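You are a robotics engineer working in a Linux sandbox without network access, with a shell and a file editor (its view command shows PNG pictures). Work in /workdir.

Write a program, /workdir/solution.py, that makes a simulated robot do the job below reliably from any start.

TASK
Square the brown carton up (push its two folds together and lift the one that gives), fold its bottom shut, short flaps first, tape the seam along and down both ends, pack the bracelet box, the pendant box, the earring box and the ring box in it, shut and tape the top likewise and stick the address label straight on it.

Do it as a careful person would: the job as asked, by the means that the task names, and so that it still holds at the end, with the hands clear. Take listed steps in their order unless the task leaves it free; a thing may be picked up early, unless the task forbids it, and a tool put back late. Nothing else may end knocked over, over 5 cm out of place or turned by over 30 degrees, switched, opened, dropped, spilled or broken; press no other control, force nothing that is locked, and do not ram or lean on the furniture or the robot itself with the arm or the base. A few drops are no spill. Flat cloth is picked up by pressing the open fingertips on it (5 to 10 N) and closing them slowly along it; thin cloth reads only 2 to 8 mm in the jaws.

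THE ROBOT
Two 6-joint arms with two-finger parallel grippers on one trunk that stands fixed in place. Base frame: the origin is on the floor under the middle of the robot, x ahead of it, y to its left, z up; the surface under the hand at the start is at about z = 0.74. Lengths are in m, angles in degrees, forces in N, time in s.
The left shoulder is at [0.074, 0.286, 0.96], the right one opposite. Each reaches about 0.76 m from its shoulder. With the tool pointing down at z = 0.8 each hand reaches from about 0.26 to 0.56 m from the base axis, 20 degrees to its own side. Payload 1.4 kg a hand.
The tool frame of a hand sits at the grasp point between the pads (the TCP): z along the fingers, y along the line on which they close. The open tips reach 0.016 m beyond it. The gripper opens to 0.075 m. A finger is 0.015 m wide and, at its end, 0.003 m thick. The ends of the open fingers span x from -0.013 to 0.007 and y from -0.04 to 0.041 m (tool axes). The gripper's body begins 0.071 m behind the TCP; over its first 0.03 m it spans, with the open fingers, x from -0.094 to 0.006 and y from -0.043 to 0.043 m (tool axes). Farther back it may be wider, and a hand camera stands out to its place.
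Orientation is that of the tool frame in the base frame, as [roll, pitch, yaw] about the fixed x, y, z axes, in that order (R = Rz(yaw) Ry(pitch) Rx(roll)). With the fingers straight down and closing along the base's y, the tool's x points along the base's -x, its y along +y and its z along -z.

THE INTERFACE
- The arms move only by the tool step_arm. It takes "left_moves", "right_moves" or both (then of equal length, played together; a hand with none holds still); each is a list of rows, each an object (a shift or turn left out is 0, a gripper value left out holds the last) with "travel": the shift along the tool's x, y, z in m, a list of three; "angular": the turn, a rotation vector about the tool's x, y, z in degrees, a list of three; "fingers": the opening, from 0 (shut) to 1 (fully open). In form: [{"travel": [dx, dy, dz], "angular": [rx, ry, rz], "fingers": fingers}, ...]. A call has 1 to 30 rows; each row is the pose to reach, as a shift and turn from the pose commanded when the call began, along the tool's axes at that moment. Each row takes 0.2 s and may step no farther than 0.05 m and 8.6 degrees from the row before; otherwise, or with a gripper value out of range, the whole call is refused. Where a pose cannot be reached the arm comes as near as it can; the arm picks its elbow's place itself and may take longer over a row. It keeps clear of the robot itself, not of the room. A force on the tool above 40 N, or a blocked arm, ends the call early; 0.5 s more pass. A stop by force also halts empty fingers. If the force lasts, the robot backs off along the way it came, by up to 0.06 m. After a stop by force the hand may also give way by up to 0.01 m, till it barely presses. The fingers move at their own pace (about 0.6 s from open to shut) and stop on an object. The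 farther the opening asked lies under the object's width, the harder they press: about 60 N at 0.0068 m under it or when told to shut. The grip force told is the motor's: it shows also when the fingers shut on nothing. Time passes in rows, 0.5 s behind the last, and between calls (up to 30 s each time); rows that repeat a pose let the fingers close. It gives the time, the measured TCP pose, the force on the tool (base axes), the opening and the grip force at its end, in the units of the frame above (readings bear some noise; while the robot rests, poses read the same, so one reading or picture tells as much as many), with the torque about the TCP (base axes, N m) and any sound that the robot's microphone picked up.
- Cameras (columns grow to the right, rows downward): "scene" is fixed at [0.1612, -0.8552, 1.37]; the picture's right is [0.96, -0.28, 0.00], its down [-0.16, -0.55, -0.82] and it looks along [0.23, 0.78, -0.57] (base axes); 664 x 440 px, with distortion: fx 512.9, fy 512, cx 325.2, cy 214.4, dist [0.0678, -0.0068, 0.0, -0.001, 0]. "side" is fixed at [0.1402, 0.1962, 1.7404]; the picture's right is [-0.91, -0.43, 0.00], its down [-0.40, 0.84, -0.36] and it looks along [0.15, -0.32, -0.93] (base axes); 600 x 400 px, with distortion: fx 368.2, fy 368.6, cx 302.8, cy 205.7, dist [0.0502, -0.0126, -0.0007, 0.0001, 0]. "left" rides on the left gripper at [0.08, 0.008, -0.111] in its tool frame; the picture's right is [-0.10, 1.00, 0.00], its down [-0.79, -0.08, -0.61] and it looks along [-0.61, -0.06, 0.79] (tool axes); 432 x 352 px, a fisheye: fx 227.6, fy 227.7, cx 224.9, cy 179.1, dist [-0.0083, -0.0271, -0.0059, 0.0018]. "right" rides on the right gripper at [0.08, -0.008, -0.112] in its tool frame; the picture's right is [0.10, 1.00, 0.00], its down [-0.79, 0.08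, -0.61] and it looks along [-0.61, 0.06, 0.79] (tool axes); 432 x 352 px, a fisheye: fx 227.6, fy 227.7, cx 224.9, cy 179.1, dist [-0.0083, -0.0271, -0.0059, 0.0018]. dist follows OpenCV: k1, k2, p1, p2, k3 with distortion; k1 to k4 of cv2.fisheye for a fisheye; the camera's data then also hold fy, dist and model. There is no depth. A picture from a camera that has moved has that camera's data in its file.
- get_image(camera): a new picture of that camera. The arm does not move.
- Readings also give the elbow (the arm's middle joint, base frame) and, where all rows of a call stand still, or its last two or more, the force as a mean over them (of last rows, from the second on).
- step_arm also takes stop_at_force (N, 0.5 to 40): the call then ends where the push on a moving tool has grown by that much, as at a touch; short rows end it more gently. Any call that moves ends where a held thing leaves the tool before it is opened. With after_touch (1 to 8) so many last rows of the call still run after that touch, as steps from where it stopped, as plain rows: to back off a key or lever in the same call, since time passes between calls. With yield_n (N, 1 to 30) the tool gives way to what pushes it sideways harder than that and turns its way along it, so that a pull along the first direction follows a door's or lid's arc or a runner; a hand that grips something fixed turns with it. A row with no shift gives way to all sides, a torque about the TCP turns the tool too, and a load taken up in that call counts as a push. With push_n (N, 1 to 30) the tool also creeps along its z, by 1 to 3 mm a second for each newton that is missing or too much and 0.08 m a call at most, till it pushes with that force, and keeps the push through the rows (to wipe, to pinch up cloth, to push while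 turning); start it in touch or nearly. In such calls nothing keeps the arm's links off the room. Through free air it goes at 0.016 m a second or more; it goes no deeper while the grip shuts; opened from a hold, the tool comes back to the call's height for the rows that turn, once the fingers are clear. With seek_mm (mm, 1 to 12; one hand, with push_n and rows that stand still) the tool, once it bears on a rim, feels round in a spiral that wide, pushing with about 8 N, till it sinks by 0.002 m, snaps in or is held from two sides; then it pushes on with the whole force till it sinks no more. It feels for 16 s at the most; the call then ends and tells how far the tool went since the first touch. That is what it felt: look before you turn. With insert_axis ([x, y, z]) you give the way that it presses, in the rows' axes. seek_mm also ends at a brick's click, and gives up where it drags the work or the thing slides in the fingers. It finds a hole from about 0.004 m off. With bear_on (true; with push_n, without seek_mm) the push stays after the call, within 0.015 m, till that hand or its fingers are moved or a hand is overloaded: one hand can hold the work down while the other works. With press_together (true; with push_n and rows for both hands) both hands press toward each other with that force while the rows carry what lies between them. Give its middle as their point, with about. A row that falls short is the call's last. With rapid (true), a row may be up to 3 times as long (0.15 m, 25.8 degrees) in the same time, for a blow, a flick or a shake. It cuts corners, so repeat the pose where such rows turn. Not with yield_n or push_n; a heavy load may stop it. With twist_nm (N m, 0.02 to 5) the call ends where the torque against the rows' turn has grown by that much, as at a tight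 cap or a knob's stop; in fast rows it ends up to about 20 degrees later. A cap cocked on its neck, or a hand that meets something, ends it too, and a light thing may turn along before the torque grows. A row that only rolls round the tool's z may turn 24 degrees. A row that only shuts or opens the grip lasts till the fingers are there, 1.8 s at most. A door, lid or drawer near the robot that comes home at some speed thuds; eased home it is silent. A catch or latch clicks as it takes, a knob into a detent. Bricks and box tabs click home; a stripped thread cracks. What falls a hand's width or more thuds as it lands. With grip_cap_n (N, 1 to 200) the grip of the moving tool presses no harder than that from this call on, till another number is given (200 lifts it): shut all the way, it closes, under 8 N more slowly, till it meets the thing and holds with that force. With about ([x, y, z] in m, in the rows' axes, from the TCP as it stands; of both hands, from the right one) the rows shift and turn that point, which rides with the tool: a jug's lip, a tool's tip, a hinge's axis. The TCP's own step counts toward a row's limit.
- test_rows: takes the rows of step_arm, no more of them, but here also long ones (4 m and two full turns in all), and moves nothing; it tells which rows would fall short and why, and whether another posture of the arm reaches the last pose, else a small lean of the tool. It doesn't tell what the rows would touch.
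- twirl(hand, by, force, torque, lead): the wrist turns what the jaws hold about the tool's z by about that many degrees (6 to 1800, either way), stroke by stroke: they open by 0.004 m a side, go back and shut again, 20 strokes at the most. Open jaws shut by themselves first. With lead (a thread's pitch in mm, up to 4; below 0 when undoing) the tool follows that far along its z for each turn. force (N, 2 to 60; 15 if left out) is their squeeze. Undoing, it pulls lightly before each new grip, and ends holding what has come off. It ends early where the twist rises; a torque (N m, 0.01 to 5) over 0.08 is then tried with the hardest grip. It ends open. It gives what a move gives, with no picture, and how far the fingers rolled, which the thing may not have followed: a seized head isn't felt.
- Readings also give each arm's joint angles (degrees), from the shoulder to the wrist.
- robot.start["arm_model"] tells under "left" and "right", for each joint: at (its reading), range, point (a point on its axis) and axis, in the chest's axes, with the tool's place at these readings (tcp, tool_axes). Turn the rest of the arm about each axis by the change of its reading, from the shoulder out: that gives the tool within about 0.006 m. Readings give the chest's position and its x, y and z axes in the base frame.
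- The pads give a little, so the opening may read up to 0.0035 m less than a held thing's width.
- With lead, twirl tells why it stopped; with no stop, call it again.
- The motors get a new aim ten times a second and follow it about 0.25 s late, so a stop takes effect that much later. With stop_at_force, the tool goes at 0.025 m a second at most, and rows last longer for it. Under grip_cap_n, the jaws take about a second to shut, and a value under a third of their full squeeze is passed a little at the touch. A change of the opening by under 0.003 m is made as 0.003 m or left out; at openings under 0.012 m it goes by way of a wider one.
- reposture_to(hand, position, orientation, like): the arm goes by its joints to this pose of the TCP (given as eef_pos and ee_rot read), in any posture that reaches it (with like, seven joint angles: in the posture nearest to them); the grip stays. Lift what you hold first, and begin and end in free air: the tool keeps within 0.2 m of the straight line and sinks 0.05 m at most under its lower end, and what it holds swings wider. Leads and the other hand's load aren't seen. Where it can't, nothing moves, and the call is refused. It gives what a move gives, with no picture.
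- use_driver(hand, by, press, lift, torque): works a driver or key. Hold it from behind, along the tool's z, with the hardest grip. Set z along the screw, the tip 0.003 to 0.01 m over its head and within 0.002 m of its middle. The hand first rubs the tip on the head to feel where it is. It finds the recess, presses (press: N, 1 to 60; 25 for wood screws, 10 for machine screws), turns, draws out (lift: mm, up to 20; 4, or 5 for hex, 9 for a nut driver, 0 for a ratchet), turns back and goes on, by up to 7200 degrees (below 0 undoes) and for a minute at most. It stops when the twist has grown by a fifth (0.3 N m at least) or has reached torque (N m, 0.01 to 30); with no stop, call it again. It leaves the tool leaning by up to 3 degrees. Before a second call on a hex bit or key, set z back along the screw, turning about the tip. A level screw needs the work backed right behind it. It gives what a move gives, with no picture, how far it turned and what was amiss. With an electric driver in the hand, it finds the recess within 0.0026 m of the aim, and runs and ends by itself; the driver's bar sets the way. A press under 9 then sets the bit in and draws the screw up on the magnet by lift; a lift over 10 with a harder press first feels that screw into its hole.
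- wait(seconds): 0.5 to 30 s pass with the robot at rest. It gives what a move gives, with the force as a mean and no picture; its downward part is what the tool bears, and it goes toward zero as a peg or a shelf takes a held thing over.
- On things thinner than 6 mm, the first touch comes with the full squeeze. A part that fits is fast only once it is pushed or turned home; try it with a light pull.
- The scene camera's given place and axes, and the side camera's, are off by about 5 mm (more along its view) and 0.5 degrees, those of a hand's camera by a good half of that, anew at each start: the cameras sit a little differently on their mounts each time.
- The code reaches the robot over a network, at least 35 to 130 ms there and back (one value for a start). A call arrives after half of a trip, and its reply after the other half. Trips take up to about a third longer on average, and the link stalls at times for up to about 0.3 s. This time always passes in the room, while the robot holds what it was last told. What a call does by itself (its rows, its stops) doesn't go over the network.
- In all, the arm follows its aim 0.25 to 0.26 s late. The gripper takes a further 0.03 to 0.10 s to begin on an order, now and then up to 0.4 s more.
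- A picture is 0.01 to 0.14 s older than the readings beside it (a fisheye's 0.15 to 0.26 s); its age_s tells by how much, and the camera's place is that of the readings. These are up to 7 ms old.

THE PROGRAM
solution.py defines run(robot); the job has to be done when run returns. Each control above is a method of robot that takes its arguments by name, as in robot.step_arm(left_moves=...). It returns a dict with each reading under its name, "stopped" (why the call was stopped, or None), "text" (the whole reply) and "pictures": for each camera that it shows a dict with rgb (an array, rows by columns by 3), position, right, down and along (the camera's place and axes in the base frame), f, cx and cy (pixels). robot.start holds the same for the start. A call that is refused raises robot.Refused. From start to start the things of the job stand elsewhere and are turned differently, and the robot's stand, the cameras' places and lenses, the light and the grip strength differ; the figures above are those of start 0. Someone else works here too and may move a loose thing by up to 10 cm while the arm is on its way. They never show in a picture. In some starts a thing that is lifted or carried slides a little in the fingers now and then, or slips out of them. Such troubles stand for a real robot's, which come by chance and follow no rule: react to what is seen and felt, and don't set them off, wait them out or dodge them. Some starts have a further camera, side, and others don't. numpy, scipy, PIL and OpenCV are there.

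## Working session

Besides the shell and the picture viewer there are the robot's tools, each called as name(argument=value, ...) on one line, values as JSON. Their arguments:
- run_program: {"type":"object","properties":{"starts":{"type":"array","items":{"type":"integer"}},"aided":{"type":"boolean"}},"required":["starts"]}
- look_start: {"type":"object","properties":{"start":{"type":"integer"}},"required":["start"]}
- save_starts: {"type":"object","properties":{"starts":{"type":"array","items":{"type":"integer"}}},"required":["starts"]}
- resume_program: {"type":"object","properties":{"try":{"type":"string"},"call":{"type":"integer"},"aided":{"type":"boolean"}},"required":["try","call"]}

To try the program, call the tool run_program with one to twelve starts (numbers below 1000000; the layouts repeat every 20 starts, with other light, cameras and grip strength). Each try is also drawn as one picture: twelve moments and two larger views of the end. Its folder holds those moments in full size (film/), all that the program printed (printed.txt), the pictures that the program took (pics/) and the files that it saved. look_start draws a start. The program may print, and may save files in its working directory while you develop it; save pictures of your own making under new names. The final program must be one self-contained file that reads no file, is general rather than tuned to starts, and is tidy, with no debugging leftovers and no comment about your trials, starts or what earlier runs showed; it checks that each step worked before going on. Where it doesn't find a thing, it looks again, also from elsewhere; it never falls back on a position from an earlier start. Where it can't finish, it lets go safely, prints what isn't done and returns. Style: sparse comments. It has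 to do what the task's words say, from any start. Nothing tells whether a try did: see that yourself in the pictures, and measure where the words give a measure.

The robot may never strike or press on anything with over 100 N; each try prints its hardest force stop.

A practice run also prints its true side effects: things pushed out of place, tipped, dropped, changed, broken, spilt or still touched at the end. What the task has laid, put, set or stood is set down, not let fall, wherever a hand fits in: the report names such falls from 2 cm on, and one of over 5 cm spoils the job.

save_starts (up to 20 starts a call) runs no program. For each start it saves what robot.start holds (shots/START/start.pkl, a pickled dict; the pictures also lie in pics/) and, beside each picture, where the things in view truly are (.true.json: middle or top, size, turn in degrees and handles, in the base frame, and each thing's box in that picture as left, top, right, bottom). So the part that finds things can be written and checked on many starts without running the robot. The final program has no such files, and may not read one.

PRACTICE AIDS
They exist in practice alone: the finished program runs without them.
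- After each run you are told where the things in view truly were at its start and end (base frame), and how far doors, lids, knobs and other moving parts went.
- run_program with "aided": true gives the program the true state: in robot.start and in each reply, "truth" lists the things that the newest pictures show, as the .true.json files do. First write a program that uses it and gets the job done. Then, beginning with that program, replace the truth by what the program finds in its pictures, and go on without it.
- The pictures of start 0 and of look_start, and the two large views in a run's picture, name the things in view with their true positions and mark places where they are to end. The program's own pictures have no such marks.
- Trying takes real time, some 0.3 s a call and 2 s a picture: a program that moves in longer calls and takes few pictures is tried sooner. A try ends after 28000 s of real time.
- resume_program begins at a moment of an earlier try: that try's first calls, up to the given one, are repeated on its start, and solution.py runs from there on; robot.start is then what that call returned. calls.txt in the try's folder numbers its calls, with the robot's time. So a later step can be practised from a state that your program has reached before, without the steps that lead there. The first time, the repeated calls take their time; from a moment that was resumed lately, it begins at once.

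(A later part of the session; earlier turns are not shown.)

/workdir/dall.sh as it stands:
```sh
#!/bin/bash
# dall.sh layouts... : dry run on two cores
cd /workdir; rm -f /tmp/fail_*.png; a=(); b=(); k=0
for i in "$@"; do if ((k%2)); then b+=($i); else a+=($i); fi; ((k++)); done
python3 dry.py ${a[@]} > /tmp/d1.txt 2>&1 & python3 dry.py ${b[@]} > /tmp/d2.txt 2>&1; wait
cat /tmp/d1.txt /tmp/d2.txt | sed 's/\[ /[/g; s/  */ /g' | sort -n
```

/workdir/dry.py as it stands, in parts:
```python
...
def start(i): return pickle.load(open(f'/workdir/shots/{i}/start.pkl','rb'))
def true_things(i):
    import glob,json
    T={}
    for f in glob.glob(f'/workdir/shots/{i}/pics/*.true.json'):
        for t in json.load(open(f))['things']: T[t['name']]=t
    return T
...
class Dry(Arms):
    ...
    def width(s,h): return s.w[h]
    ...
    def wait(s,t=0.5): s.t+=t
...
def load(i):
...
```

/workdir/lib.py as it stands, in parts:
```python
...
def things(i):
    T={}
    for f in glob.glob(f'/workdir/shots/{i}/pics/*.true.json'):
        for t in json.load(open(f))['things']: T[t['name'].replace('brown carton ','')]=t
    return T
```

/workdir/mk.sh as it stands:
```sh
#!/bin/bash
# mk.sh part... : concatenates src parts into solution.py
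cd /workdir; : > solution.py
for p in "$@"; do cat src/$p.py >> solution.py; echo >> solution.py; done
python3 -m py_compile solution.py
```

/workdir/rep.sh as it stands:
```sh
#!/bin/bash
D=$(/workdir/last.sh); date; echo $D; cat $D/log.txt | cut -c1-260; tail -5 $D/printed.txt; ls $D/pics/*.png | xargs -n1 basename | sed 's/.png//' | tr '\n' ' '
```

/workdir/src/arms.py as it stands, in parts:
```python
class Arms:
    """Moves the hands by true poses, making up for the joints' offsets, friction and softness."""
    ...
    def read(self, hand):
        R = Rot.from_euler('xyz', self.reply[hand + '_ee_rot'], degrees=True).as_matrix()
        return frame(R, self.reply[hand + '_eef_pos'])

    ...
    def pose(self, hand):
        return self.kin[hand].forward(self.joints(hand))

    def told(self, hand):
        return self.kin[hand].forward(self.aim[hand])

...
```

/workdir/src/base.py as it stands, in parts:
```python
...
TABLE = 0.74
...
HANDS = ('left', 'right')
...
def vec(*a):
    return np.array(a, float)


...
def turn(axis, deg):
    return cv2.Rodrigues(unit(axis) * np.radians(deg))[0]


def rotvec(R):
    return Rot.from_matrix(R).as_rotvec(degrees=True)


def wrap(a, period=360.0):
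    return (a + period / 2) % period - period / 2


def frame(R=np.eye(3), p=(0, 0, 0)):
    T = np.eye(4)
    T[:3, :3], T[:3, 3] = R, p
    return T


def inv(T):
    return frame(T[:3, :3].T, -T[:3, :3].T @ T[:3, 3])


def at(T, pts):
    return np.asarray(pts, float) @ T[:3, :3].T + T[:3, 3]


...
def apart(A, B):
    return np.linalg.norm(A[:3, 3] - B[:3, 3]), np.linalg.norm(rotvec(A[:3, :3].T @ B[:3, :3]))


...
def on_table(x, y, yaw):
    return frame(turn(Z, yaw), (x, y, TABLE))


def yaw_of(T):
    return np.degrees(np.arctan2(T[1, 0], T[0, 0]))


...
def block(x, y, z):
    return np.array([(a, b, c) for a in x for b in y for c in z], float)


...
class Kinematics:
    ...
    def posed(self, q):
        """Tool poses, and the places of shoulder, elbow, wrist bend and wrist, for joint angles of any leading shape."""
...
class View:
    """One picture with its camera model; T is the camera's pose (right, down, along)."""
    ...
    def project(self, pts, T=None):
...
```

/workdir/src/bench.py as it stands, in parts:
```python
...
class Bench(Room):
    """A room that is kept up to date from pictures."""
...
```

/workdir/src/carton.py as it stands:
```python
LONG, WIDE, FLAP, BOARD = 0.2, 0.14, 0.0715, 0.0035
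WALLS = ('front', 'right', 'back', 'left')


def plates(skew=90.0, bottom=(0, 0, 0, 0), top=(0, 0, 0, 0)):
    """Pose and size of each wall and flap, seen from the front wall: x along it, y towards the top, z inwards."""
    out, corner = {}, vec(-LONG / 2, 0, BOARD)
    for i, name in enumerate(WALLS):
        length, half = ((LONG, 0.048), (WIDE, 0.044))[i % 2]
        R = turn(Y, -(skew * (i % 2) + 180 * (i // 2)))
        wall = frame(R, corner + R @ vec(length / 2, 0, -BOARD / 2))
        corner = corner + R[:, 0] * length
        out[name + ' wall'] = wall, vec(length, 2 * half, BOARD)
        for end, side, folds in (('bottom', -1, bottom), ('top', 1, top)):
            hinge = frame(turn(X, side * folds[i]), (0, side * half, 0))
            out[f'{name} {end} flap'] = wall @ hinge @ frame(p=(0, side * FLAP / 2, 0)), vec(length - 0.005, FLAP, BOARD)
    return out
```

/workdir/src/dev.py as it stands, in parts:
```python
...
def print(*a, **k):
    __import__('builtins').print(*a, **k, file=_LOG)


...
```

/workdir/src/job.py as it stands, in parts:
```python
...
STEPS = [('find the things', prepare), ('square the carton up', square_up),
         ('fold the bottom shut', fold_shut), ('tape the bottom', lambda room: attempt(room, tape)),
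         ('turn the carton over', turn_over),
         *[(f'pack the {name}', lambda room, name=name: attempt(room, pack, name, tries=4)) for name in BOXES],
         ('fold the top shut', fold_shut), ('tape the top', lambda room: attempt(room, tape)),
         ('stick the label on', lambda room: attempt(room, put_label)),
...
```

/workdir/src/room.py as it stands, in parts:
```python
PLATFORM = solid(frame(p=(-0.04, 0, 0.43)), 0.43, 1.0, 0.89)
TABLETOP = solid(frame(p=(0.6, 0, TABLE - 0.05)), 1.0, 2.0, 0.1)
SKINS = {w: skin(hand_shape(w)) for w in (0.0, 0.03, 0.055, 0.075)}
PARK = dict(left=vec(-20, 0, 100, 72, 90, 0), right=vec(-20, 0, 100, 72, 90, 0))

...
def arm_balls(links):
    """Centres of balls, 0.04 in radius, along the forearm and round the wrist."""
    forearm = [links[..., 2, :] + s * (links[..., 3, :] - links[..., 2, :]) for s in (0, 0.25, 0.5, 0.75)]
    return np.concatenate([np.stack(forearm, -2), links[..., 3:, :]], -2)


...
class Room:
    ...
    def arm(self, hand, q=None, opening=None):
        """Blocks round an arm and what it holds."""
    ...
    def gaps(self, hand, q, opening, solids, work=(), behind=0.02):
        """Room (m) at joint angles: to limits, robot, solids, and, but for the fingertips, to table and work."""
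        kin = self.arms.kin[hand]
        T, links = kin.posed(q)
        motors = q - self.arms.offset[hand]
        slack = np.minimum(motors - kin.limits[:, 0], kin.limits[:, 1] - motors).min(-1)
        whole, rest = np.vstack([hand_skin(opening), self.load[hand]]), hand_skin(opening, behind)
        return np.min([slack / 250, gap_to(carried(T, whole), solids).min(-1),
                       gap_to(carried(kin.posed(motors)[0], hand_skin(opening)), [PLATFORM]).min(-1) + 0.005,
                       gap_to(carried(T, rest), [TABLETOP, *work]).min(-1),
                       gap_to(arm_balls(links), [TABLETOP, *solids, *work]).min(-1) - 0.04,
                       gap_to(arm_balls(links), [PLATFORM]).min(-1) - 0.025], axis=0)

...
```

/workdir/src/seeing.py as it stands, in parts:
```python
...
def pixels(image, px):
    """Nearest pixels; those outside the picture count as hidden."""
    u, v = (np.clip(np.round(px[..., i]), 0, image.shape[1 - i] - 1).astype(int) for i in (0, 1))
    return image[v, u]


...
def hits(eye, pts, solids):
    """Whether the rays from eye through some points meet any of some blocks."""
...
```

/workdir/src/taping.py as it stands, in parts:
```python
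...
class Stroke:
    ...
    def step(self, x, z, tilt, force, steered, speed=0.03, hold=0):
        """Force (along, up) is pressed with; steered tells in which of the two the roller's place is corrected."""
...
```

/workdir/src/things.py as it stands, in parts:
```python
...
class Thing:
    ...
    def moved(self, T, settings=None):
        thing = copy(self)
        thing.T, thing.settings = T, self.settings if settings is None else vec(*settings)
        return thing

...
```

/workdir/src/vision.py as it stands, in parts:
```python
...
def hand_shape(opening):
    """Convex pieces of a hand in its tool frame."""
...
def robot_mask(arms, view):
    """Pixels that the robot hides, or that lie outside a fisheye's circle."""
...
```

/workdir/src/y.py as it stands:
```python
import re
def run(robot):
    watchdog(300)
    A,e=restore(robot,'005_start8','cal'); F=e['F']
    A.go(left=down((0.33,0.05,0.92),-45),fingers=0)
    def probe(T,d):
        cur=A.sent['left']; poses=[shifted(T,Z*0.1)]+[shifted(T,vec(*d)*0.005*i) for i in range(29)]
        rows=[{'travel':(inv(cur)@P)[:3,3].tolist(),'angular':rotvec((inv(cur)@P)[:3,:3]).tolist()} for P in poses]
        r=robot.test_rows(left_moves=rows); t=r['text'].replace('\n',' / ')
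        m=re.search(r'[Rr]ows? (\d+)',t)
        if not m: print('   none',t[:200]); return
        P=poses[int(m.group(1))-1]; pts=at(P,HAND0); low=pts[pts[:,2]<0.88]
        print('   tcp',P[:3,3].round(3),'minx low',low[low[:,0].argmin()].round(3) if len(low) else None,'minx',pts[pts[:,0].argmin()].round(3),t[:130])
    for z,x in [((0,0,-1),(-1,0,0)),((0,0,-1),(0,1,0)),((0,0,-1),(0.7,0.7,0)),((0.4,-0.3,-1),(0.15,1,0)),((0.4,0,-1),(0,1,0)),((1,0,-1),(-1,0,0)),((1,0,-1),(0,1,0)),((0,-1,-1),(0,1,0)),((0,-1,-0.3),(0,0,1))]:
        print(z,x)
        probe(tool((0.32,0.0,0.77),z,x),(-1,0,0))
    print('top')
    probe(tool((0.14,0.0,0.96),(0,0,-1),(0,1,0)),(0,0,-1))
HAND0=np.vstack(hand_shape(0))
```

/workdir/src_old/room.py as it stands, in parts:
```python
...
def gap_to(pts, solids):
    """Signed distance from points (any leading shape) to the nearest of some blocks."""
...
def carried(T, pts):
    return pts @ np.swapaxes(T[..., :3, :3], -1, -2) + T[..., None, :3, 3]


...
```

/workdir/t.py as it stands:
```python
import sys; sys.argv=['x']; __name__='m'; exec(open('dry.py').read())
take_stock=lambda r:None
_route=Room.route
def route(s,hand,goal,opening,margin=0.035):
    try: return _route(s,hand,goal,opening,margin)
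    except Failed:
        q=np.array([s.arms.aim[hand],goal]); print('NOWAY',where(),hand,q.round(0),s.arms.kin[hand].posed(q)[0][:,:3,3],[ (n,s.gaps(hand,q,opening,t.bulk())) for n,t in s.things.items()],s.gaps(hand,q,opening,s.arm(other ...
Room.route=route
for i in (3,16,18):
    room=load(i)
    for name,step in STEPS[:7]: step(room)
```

```bash
cd /workdir && python3 - <<'E'
p='src/room.py'; s=open(p).read()
s=s.replace("gap_to(arm_balls(links), [TABLETOP, *solids, *work]).min(-1) - 0.04,","gap_to(arm_balls(links), [TABLETOP, *solids, *work], 0.1).min(-1) - 0.04,")
s=s.replace("gap_to(arm_balls(links), [PLATFORM]).min(-1) - 0.025]","gap_to(arm_balls(links), [PLATFORM], 0.1).min(-1) - 0.025]")
open(p,'w').write(s)
E
time python3 t.py
cat > t2.py <<'E'
import sys; sys.argv=['x']; __name__='m'; exec(open('dry.py').read())
room=load(17); A=room.arms; print(A.kin['right'].limits.T)
pts=np.vstack([at(on_table(0.4,-0.15,-65),block((-0.1,0,0.1),(-0.07,0.07),(0.0,0.1,0.2))),at(on_table(0.46,-0.13,-90),block((-0.1,0.1),(-0.12,0.12),(0.0,0.1)))])
rng=np.random.default_rng(0)
for hand in HANDS:
    view=View(A.robot.start['pictures'][hand]); view.name, view.hands, view.T = hand, {hand: (None, 0.075)}, A.mount[hand]
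    shown=np.pad(~robot_mask(A,view)[15:-15,15:-15],15)
    q=rng.uniform((-45,-20,50,20,40,-100),(10,30,120,84,140,100),(60000,6))
    T,links=A.kin[hand].posed(q); c=carried(T,np.vstack(hand_shape(0.075)))
    lo,hi=c.min(1),c.max(1)
    ok=(lo[:,2]>0.93)&((lo[:,1]>0.22) if hand=='left' else (hi[:,1]<-0.42))&(lo[:,0]>0.1)&(hi[:,0]<0.5)
    q,T=q[ok],T[ok]; cam=T@A.mount[hand]
    seen=pixels(shown,view.project(carried(np.linalg.inv(cam),pts),np.eye(4))).mean(1)
    cost=np.linalg.norm((q-(-20,0,95,65,90,0))/(30,30,30,30,30,80),axis=1)
    for i in np.argsort(-seen+0.08*cost)[:4]: print(hand,q[i].round(0),seen[i].round(2),T[i,:3,3].round(2),T[i,:3,2].round(2),cam[i,:3,3].round(2))
    T=A.kin[hand].posed(PARK[hand])[0]; print('now',T[:3,3],pixels(shown,view.project(at(inv(T@A.mount[hand]),pts),np.eye(4))).mean())
E
python3 t2.py
```

```text
[[-148.  -88.    2.  -88.    2. -118.]
 [ 173.  118.  175.   88.  178.  118.]]
left [-20.  -9.  95.  80.  74. -21.] 1.0 [0.29 0.35 1.06] [ 0.3  -0.19 -0.93] [0.18 0.38 1.13]
left [-16.  -8.  81.  80.  84. -39.] 1.0 [0.33 0.39 1.12] [ 0.46  0.01 -0.89] [0.21 0.42 1.18]
left [-18.   7.  93.  65.  67. -38.] 1.0 [0.39 0.36 1.  ] [ 0.34 -0.3  -0.89] [0.28 0.43 1.06]
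left [ -7. -10.  90.  77.  71.  -5.] 1.0 [0.32 0.28 1.09] [ 0.41 -0.28 -0.87] [0.2  0.32 1.15]
now [0.306 0.389 0.997] 0.11538461538461539
right [-44.  17.  70.  80.  49. -82.] 0.96 [ 0.39 -0.51  1.06] [ 0.57  0.35 -0.74] [ 0.29 -0.6   1.09]
right [-39.  29.  66.  78.  52. -69.] 0.96 [ 0.42 -0.5   1.  ] [ 0.47  0.42 -0.78] [ 0.32 -0.59  1.04]
right [-37.  24.  58.  83.  62. -65.] 0.92 [ 0.41 -0.51  1.06] [ 0.47  0.24 -0.85] [ 0.3  -0.58  1.11]
right [-43.  16.  81.  62.  42. -86.] 0.92 [ 0.43 -0.51  1.04] [ 0.69  0.38 -0.62] [ 0.34 -0.61  1.06]
now [ 0.306 -0.389  0.997] 0.6923076923076923
real	0m22.092s
user	0m21.780s
sys	0m0.280s
```

```bash
cd /workdir && cat > t2.py <<'E'
import sys; sys.argv=['x']; __name__='m'; exec(open('dry.py').read())
S=[start(i) for i in range(20)]
eyes=[]
for s in S:
    print(*[f"{c}{np.round(p['position'],2)}" for c,p in s['pictures'].items() if c not in HANDS],end=' | ')
    eyes+=[np.array(p['position']) for c,p in s['pictures'].items() if c not in HANDS]
print()
room=load(17); A=room.arms
pts=np.vstack([at(on_table(0.4,-0.15,-65),block((-0.1,0,0.1),(-0.07,0.07),(0.0,0.1,0.2))),at(on_table(0.46,-0.13,-90),block((-0.1,0.1,0.24),(-0.12,0.12),(0.0,0.1)))])
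far=np.vstack([pts,pts,block((0.28,0.4,0.52,0.62),(-0.5,-0.3,-0.1,0.1,0.25),(0.76,))])
rng=np.random.default_rng(0)
def blocked(hand,q):
    sol=room.arm(hand,q,0.075)
    return np.mean([hits(e,far,sol).mean() for e in eyes])
for hand in HANDS:
    view=View(A.robot.start['pictures'][hand]); view.name, view.hands, view.T = hand, {hand: (None, 0.075)}, A.mount[hand]
    shown=np.pad(~robot_mask(A,view)[15:-15,15:-15],15)
    q=rng.uniform((-50,-40,50,20,40,-100),(10,30,130,82,140,100),(60000,6))
    T,links=A.kin[hand].posed(q); c=carried(T,np.vstack(hand_shape(0.075)))
    lo,hi=c.min(1),c.max(1)
    ok=(lo[:,2]>0.92)&((lo[:,1]>0.22) if hand=='left' else (hi[:,1]<-0.3))&(lo[:,0]>0.05)&(hi[:,0]<0.45)
    q,T=q[ok],T[ok]; cam=T@A.mount[hand]
    seen=pixels(shown,view.project(carried(np.linalg.inv(cam),pts),np.eye(4))).mean(1)
    cost=np.linalg.norm((q-(-10,0,95,65,90,0))/(30,30,30,30,30,80),axis=1)
    I=np.argsort(-seen+0.08*cost)[:150]; b=np.array([blocked(hand,q[i]) for i in I])
    for k in np.argsort(3*b-seen[I]+0.08*cost[I])[:4]: i=I[k]; print(hand,q[i].round(0),seen[i].round(2),b[k].round(2),T[i,:3,3].round(2),T[i,:3,2].round(2),cam[i,:3,3].round(2))
    print('now',blocked(hand,PARK[hand]))
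E
python3 t2.py
```

```text
scene[ 0.16 -0.86  1.37] side[0.14 0.2  1.74] | scene[0.66 0.56 1.59] side[0.18 0.28 2.12] | scene[0.72 0.38 1.56] side[0.16 0.22 1.75] | scene[ 0.12 -0.65  1.56] side[0.11 0.28 1.79] | scene[0.04 0.51 1.66] side[-0.06  0.02  2.14] | scene[ 0.24 -0.73  1.44] side[ 0.54 -0.12  1.8 ] | scene[ 0.38 -0.7   1.39] side[0.67 0.15 1.72] | scene[ 0.07 -0.66  1.55] side[ 0.02 -0.05  2.14] | scene[ 0.07 -0.9   1.84] side[0.14 0.23 1.83] | scene[ 0.21 -0.49  1.6 ] side[ 0.55 -0.02  1.77] | scene[ 0.01 -0.73  1.48] side[ 0.16 -0.03  1.78] | scene[0.15 0.57 1.69] side[ 0.22 -0.03  1.89] | scene[ 0.14 -0.62  1.5 ] side[0.15 0.28 1.81] | scene[0.14 0.63 1.5 ] side[0.52 0.03 1.77] | scene[-0.04 -1.    1.64] side[0.11 0.15 1.78] | scene[0.67 0.58 1.65] side[0.03 0.06 1.81] | scene[ 0.03 -0.83  1.38] side[ 0.22 -0.18  1.81] | scene[-0.07 -0.96  1.61] side[0.19 0.29 1.86] | scene[ 0.09 -0.68  1.44] side[ 0.21 -0.04  1.78] | scene[0.2  0.55 1.69] side[0.17 0.06 2.2 ] | 
left [-36.  -2. 111.  74.  59. -23.] 1.0 0.01 [0.27 0.37 0.98] [ 0.27 -0.44 -0.86] [0.17 0.4  1.06]
left [-42.  -6. 117.  79.  61. -28.] 1.0 0.0 [0.22 0.36 0.97] [ 0.2  -0.47 -0.86] [0.12 0.4  1.06]
left [-37.  -2. 106.  77.  61. -33.] 1.0 0.01 [0.27 0.38 0.99] [ 0.27 -0.41 -0.87] [0.16 0.43 1.07]
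left [-27.  -9. 118.  80.  65.  -8.] 1.0 0.01 [0.22 0.31 0.98] [ 0.06 -0.45 -0.89] [0.14 0.34 1.08]
now 0.0278125
right [-39. -22.  72.  81.  59. -88.] 0.97 0.06 [ 0.28 -0.42  1.25] [ 0.83 -0.02 -0.56] [ 0.17 -0.49  1.29]
right [-23.  -9.  77.  69.  62. -91.] 0.9 0.05 [ 0.4 -0.4  1.2] [ 0.75  0.18 -0.64] [ 0.31 -0.5   1.25]
right [-41. -35.  96.  77.  69. -52.] 0.97 0.08 [ 0.23 -0.41  1.15] [ 0.71 -0.13 -0.7 ] [ 0.1  -0.43  1.18]
right [-25.  -4.  68.  80.  66. -86.] 0.9 0.06 [ 0.38 -0.42  1.18] [ 0.64  0.15 -0.75] [ 0.29 -0.51  1.24]
now 0.17124999999999999
```

```bash
cd /workdir && ls runs | tail -3 && ls runs/071_start17 runs/071_start17/pics | head -30 && tail -5 runs/071_start17/calls.txt && df -h /workdir | tail -1 && free -g | head -2 && cat log.sh && python3 -c "
import json,glob
f=sorted(glob.glob('shots/17/pics/*side*.true.json'))[0]
for t in json.load(open(f))['things']: print({k:v for k,v in t.items() if k!='box'})
" | cut -c1-230
```

```text
069_start17
070_start17
071_start17
runs/071_start17:
calls.txt
ck_lying.pkl
ck_open.pkl
ck_packed.pkl
film
film.png
log.txt
pics
printed.txt
solution.py

runs/071_start17/pics:
396_side.json
396_side.png
397_side.json
397_side.png
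398_side.json
398_side.png
399_side.json
399_side.png
400_side.json
400_side.png
415_side.json
415_side.png
419_side.json
419_side.png
431_side.json
431_side.png
432_scene.json
547 908.9 s get_image
548 909.0 s get_image
549 914.5 s step_arm
550 914.6 s get_image
551 915.7 s wait
/dev/vda        252G  2.0G   80G   3% /
               total        used        free      shared  buff/cache   available
Mem:               3           0           3           0           0           3
#!/bin/bash
/workdir/rep.sh | grep -v "${1:-^zzz}" | sed 's/stop=None//; s/\.0*\([] ,]\)/\1/g; s/  */ /g; s/\[ /[/g; s/nan/-/g' | cut -c1-${2:-170}
{'name': 'brown carton', 'centre': [0.468, -0.131, 0.742], 'size': [0.2, 0.096, 0.004], 'yaw': -91.0, 'tilt': 0, 'foot_top_z': [0.74, 0.743]}
{'name': 'bracelet box', 'centre': [0.666, -0.05, 0.753], 'size': [0.12, 0.042, 0.026], 'yaw': 44.0, 'tilt': 0, 'foot_top_z': [0.74, 0.766]}
{'name': 'brown carton inside', 'top': [0.426, -0.131, 0.813], 'size': [0.188, 0.128], 'yaw': -91.0}
{'name': 'pendant box', 'centre': [0.543, 0.116, 0.755], 'size': [0.056, 0.08, 0.03], 'yaw': 130.0, 'tilt': 0, 'foot_top_z': [0.74, 0.77]}
{'name': 'earring box', 'centre': [0.398, 0.126, 0.754], 'size': [0.052, 0.066, 0.028], 'yaw': -22.0, 'tilt': 0, 'foot_top_z': [0.74, 0.768]}
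{'name': 'ring box', 'centre': [0.356, 0.236, 0.759], 'size': [0.05, 0.05, 0.038], 'yaw': -83.0, 'tilt': 0, 'foot_top_z': [0.74, 0.778]}
{'name': 'address label', 'centre': [0.639, 0.101, 0.815], 'size': [0.06, 0.1, 0.0], 'yaw': -88.0, 'tilt': 0, 'foot_top_z': [0.814, 0.816]}
{'name': 'brown carton front bottom flap', 'centre': [0.384, -0.13, 0.742], 'handles': [[0.358, -0.097, 0.742]], 'moves': 'turns', 'axis': [0.02, 1.0, 0.0], 'pivot': [0.42, -0.131, 0.742], 'now': 0.0, 'shut_open': [90.0, 0.0]}
{'name': 'brown carton left bottom flap', 'centre': [0.389, -0.1, 0.748], 'handles': [[0.361, -0.122, 0.749]], 'moves': 'turns', 'axis': [-0.02, -1.0, 0.03], 'pivot': [0.424, -0.101, 0.748], 'now': 0.0, 'shut_open': [90.0, 0.0]}
{'name': 'brown carton back bottom flap', 'centre': [0.382, -0.27, 0.751], 'handles': [[0.355, -0.302, 0.751]], 'moves': 'turns', 'axis': [-0.02, -1.0, 0.0], 'pivot': [0.418, -0.271, 0.751], 'now': 0.0, 'shut_open': [90.0, 0.0]}
{'name': 'care box', 'centre': [0.475, 0.455, 0.755], 'size': [0.2, 0.26, 0.03], 'yaw': -90.0, 'tilt': 0, 'foot_top_z': [0.74, 0.77]}
{'name': 'brown carton left wall', 'centre': [0.469, -0.101, 0.748], 'moves': 'turns', 'axis': [-1.0, 0.02, 0.0], 'pivot': [0.468, -0.171, 0.749], 'now': 2.0, 'shut_open': [90.0, 0.0]}
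{'name': 'brown carton right bottom flap', 'centre': [0.386, -0.3, 0.744], 'handles': [[0.359, -0.277, 0.743]], 'moves': 'turns', 'axis': [0.02, 1.0, -0.03], 'pivot': [0.421, -0.301, 0.744], 'now': -0.0, 'shut_open': [90.0, 0.0]}
{'name': 'brown carton back wall', 'centre': [0.466, -0.271, 0.751], 'moves': 'turns', 'axis': [-1.0, 0.02, 0.0], 'pivot': [0.465, -0.371, 0.749], 'now': 178.0, 'shut_open': [90.0, 0.0]}
{'name': 'brown carton right wall', 'centre': [0.466, -0.302, 0.744], 'moves': 'turns', 'axis': [-1.0, 0.02, 0.0], 'pivot': [0.467, -0.231, 0.743], 'now': 2.0, 'shut_open': [90.0, 0.0]}
{'name': 'brown carton left top flap', 'centre': [0.549, -0.103, 0.748], 'handles': [[0.576, -0.103, 0.748]], 'moves': 'turns', 'axis': [0.02, 1.0, -0.03], 'pivot': [0.513, -0.102, 0.748], 'now': 0.0, 'shut_open': [90.0, 0.0]}
```

```bash
cd /workdir && cat > t2.py <<'E'
import sys; sys.argv=['x']; __name__='m'; exec(open('dry.py').read())
for i in range(20):
    T=true_things(i); out=[]
    for n,t in T.items():
        if any(k in n for k in ('carton','bracelet','pendant','earring','ring box','address label','tape gun')): continue
        c=t.get('centre',t.get('top')); 
        if c[0]<0.85 and abs(c[1])<0.85: out.append(f"{n}({c[0]:.2f},{c[1]:.2f}) {'x'.join(f'{v*100:.0f}' for v in t.get('size',[]))}")
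    print(i,*out,sep='; ')
E
python3 t2.py | cut -c1-420
```

```text
0
1; label feeder(0.63,0.14) 12x12x8
2; label feeder(0.52,0.14) 12x12x8
3
4; care box(0.42,0.46) 20x26x3
5
6
7; label feeder(0.53,0.05) 12x12x8
8; care box(0.42,0.41) 20x26x3
9; label feeder(0.51,0.20) 12x12x8
10
11; care box(0.42,0.41) 20x26x3
12; care box(0.38,0.51) 20x26x3
13; label feeder(0.48,0.14) 12x12x8
14; care box(0.38,0.41) 20x26x3
15; care box(0.38,0.51) 20x26x3
16
17; care box(0.47,0.46) 20x26x3
18
19; care box(0.47,0.46) 20x26x3
```

```bash
cd /workdir && python3 - <<'E'
p='src/room.py'; s=open(p).read()
s=s.replace("PARK = dict(left=vec(-20, 0, 100, 72, 90, 0), right=vec(-20, 0, 100, 72, 90, 0))","PARK = dict(left=vec(-27, -5, 108, 77, 63, -18), right=vec(-25, -12, 82, 72, 64, -80))")
open(p,'w').write(s)
E
rm -f src/carton.py src/packing.py src/x.py src/y.py
cat > src/dev.py <<'E'
import builtins, faulthandler, glob, os, pickle, sys, time, traceback
np.set_printoptions(precision=3, suppress=True, linewidth=220)
_LOG = open('log.txt', 'a', buffering=1)
NOW = dict(t=0.0, truth={}, M=np.eye(4), room=None)
WALLS = ('front', 'right', 'back', 'left')
TRUE_NAMES = {'tape gun': 'red tape gun', 'label': 'address label'}
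TASKS = set('''take_stock survey find_flat look_round take put relay clear stow pack drag make_room prise_open let_go overfold square stand_up
 tip_over pinch_flap bend fold_pair slide take_gun return_gun move_gun shut_long_flaps hold_aside up_the_wall along_the_top down_and_cut tape
 peel stick put_label back_off recover'''.split())


def log(*a):
    builtins.print(f"{NOW['t']:.0f}", *a, file=_LOG)


def print(*a):
    log('PRINT', *a)
    builtins.print(f"[{NOW['t']:.0f}]", *a)


def where():
    f = sys._getframe(1)
    while f and f.f_code.co_name not in TASKS:
        f = f.f_back
    return f.f_code.co_name if f else '?'


def mm(v):
    return '(' + ','.join(f'{1000 * x:.0f}' for x in v) + ')'


class Counted:
    def __init__(self, robot, start, calls=0):
        self._r, self.calls, self.start, self.Refused = robot, calls, start, robot.Refused

    def __getattr__(self, name):
        f = getattr(self._r, name)

        def g(**kw):
            self.calls += 1
            r = f(**kw)
            NOW['t'] = r['time']
            if r.get('truth'):
                fresh = {t['name'].replace('brown carton ', ''): t for t in r['truth']}
                NOW['truth'] = {**NOW['truth'], **fresh} if name == 'get_image' else fresh
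            if name != 'get_image':
                odd = [l for l in r['text'].split('\n') if l.strip() and not l.startswith(('time', 'left_', 'right_', 'chest', 'left joints', 'right joints', 'truth', 'stops so far'))]
                if odd: log('   TEXT', self.calls, ' / '.join(odd)[:260])
            return r
        return g


def carton_truth():
    T = NOW['truth']
    skew = T['right wall']['now'] if 'right wall' in T else T['left wall']['now'] if 'left wall' in T else 180 - T['back wall']['now']
    f = {e: [T.get(f'{w} {e} flap', {}).get('now', np.nan) for w in WALLS] for e in ('bottom', 'top')}
    P = plates(skew, np.nan_to_num(f['bottom']), np.nan_to_num(f['top']))
    M = {f'{w} {part}': P[3 * k + j][0] for k, w in enumerate(WALLS) for j, part in enumerate(('wall', 'bottom flap', 'top flap'))}
    M['brown carton'] = M['front wall']
    names = [n for n in M if n in T]
    assert len(names) > 2
    a, b = np.array([M[n][:3, 3] for n in names]), np.array([T[n]['centre'] for n in names])
    R = Rot.align_vectors(b - b.mean(0), a - a.mean(0))[0].as_matrix()
    F = frame(R, b.mean(0) - R @ a.mean(0))
    return F, skew, f


def carton_text():
    try:
        F, skew, f = carton_truth()
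    except Exception:
        return ''
    K = NOW['M'] @ F @ frame(p=(0.07 * np.cos(np.radians(skew)), 0, 0.0035 + 0.07 * np.sin(np.radians(skew))))
    a = lambda v: ','.join('-' if np.isnan(x) else f'{x:.0f}' for x in v)
    return f"K{mm(K[:3, 3] - TABLE * Z)} yaw{yaw_of(K):.0f} up({a(np.degrees(np.arcsin(K[2, :2])))}) sk{skew:.0f} b[{a(f['bottom'])}] t[{a(f['top'])}]"


def error_of(thing):
    """Shift and turn from the belief to the truth, and a text."""
    try:
        if thing.name == 'carton':
            F, skew, f = carton_truth()
            F = NOW['M'] @ F
            c = at(F, (0.07 * np.cos(np.radians(skew)), 0, 0.0035 + 0.07 * np.sin(np.radians(skew))))
            mine = at(thing.T, (0.07 * np.cos(np.radians(thing.settings[0])) * isinstance(thing, Lying), 0, 0))
            if isinstance(thing, Lying) and skew < 75:
                c, mine = F[:3, 3], thing.T[:3, 3]
            wrong = isinstance(thing, Lying) == (abs(F[2, 1]) > 0.7)
            return (c - mine) * (1, 1, 0), wrap(yaw_of(F) - yaw_of(thing.T), 180), ('POSTURE ' if wrong else '') + carton_text()
        t = NOW['truth'][TRUE_NAMES.get(thing.name, thing.name)]
        yaw = t['yaw'] + 90 * (t['size'][1] > t['size'][0]) + yaw_of(NOW['M'])
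        return (at(NOW['M'], t['centre']) - thing.T[:3, 3]) * (1, 1, 0), wrap(yaw - yaw_of(thing.T), 90 if thing.name == 'ring box' else 180), f"z{t['centre'][2]} tilt{t['tilt']}"
    except Exception:
        return None


def thing_text(t):
    e = error_of(t)
    return (f"{t.name[:4]} {type(t).__name__[:2]}{mm(t.T[:2, 3])} {yaw_of(t.T):.0f} {t.settings.round().astype(int).tolist() or ''} "
            f"s{getattr(t, 'share', 0):.2f} c{getattr(t, 'colour', 0):.2f} d{1000 * getattr(t, 'doubt', 0):.1f}" + (f" ERR{mm(e[0][:2])} {e[1]:.1f} {e[2]}" if e else ''))


def slim(view):
    v = copy(view); v.rgb = v.colours = None; v.tints = {}
    return v.__dict__


def pack_thing(t):
    return type(t).__name__, t.__dict__


def unpack_thing(p):
    t = object.__new__(globals()[p[0]]); t.__dict__.update(p[1]); return t


_look, _play, _choose, _fit, _see, _glimpse, _survey, _attempt, _seen_grip = (Arms.look, Arms.play, choose, fit, Bench.see, Bench.glimpse, survey, attempt, Bench.seen_grip)
FITS = open('fits.pkl', 'ab')


def look(self, camera):
    view = _look(self, camera); view.call = self.robot.calls
    return view


def play(self, paths, fingers=None, push=None, **o):
    try:
        _play(self, paths, fingers, push, **o)
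    finally:
        log('  mv', self.robot.calls, where(), *[f"{h[0]}{mm(self.pose(h)[:3, 3] - TABLE * Z)} lag{mm(self.pose(h)[:3, 3] - self.told(h)[:3, 3])} {apart(self.pose(h), self.told(h))[1]:.1f}d "
             f"F{np.round(self.reply[h + '_ft_force']).astype(int).tolist()} w{1000 * self.width(h):.1f}".replace(', ', ',') for h in paths], carton_text())


def choose(options, gaps, what):
    m = np.max(gaps) if len(gaps) else -1
    if m < 0.004: log('TIGHT', what, f'{1000 * m:.0f}')
    return _choose(options, gaps, what)


def fit(thing, views, others, pivot=None):
    found = _fit(thing, views, others, pivot)
    pickle.dump((NOW['t'], where(), pack_thing(thing), [slim(v) for v in views], others, pivot, pack_thing(found), error_of(found), NOW['truth'], NOW['M']), FITS); FITS.flush()
    log('    fit', ''.join(v.name[:2] for v in views)[:10], thing_text(found))
    return found


def rescue(self, name):
    e = error_of(self.things[name])
    if e and not e[2].startswith('POSTURE') and (np.linalg.norm(e[0]) > 0.015 or abs(e[1]) > 8):
        log('BAD', where(), thing_text(self.things[name]))
        T = self.things[name].T
        if RESCUE: self.things[name] = self.things[name].moved(frame(turn(Z, e[1]) @ T[:3, :3], T[:3, 3] + e[0]))


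def see(self, name, *hands, instead=()):
    try:
        _see(self, name, *hands, instead=instead)
    except Failed as e:
        log('BAD', where(), e)
        if not RESCUE or error_of(self.things[name]) is None: raise
    log(' see', where(), thing_text(self.things[name]))
    rescue(self, name)
    return self.things[name]


def seen_grip(self, hand):
    g = _seen_grip(self, hand); D = inv(self.held[hand][1]) @ g
    log(' grip', where(), mm(D[:3, 3]), rotvec(D[:3, :3]).round(0))
    return g


def survey(room):
    views = _survey(room)
    log('CAL', *[room.arms.offset[h].round(1) for h in HANDS], thing_text(room.things['carton']))
    with suppress(Exception):
        F = carton_truth()[0]
        NOW['M'] = room.things['carton'].T @ inv(on_table(*F[:2, 3], yaw_of(F)))
    return views


def checkpoint(room, name):
    A = room.arms
    a = {k: v for k, v in A.__dict__.items() if k not in ('robot', 'kin')}
    r = {k: v for k, v in room.__dict__.items() if k not in ('arms', 'latest', 'things', 'held')}
    pickle.dump((a, r, [pack_thing(t) for t in room.things.values()], {h: (pack_thing(t), g) for h, (t, g) in room.held.items()},
                 A.robot.start, A.robot.calls, NOW['M'], NOW['truth'], NOW['step']), open(f'ck_{A.robot.calls}.pkl', 'wb'))
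    log('==', name, 'call', A.robot.calls, f'cpu {time.process_time():.0f}', carton_text())


def restore(robot, run, call):
    a, r, things, held, start, calls, NOW['M'], NOW['truth'], step = pickle.load(open(glob.glob(f'/workdir/runs/{run}*/ck_{call}.pkl')[0], 'rb'))
    room = Bench(Arms(Counted(robot, start, calls)))
    room.arms.__dict__.update(a); room.__dict__.update(r)
    room.things = {t.name: t for t in map(unpack_thing, things)}
    room.held = {h: (unpack_thing(t), g) for h, (t, g) in held.items()}
    return room, step


def attempt(room, step, *arguments, **k):
    checkpoint(room, step.__name__ + ' ' + ' '.join(str(a) for a in arguments if isinstance(a, (str, int))))
    return _attempt(room, step, *arguments, **k)


Arms.look, Arms.play, Bench.see, Bench.seen_grip = look, play, see, seen_grip


def steps(room, first=0, last=99):
    try:
        for NOW['step'], (name, step) in list(enumerate(STEPS))[first:last]:
            step(room)
        print('DONE', NOW['step'])
    except Failed as trouble:
        print('STOPPED in', name, '-', trouble)
    except Exception:
        print(traceback.format_exc()[-900:])
    room.arms.wait()
    checkpoint(room, 'end')
E
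cat > src/x.py <<'E'
RESCUE = True


def run(robot):
    faulthandler.dump_traceback_later(1500, exit=True)
    steps(Bench(Arms(Counted(robot, robot.start))), 0, 2)
E
cat > log.sh <<'E'
#!/bin/bash
# log.sh RUNPREFIX [regex] [width]
for d in /workdir/runs/$1*; do echo "## $(basename $d)"; grep -E "${2:-^[0-9]+ (==|PRINT|BAD|TIGHT|CAL)}" $d/log.txt | sed 's/  */ /g; s/\[ /[/g' | cut -c1-${3:-190}; done
E
./mk.sh $(cat PARTS) dev x && ./dall.sh 1 11 3 13; (while true; do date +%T; free -m | sed -n 2p; uptime; sleep 30; done > /tmp/mon.txt 2>&1 & echo $! > /tmp/mon.pid; sleep 1500; kill $(cat /tmp/mon.pid)) > /dev/null 2>&1 &
```

```text
1 [0.48 -0.1 ] sim 38s cpu 15s tap>49,-53,25 [move the earring box -5] <square: there is no room to move the earring box> FAILED square the carton up
3 [0.35 -0.16] sim 999s cpu 10s tap>48,-51,47 bra>26,10,-30 ear>39,10,120 car>46,-13,-95 !fold_pair:r-5 bra>26,-23,-90 pen>29,15,150 ear>38,10,-30 rin>24,5,-180 !stick:r-16 tap>42,-51,2
11 [0.42 -0.17] sim 995s cpu 9s tap>45,-52,21 rin>28,3,150 car>45,-15,-95 !fold_pair:r-5 bra>56,-25,-90 pen>31,13,150 ear>36,15,120 rin>33,3,120 !stick:r-16 tap>45,-52,6
13 [0.32 -0.07] sim 958s cpu 12s [move the tape gun 4] tap>36,-52,9 [square the carton 4] bra>31,15,0 pen>59,25,-0 car>45,-7,-80 !fold_pair:r-5 pen>34,8,-30 ear>29,10,120 rin>24,18,-30 [take the label -5] <put_label: there is no room to take the label> FAILED stick the label on
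```

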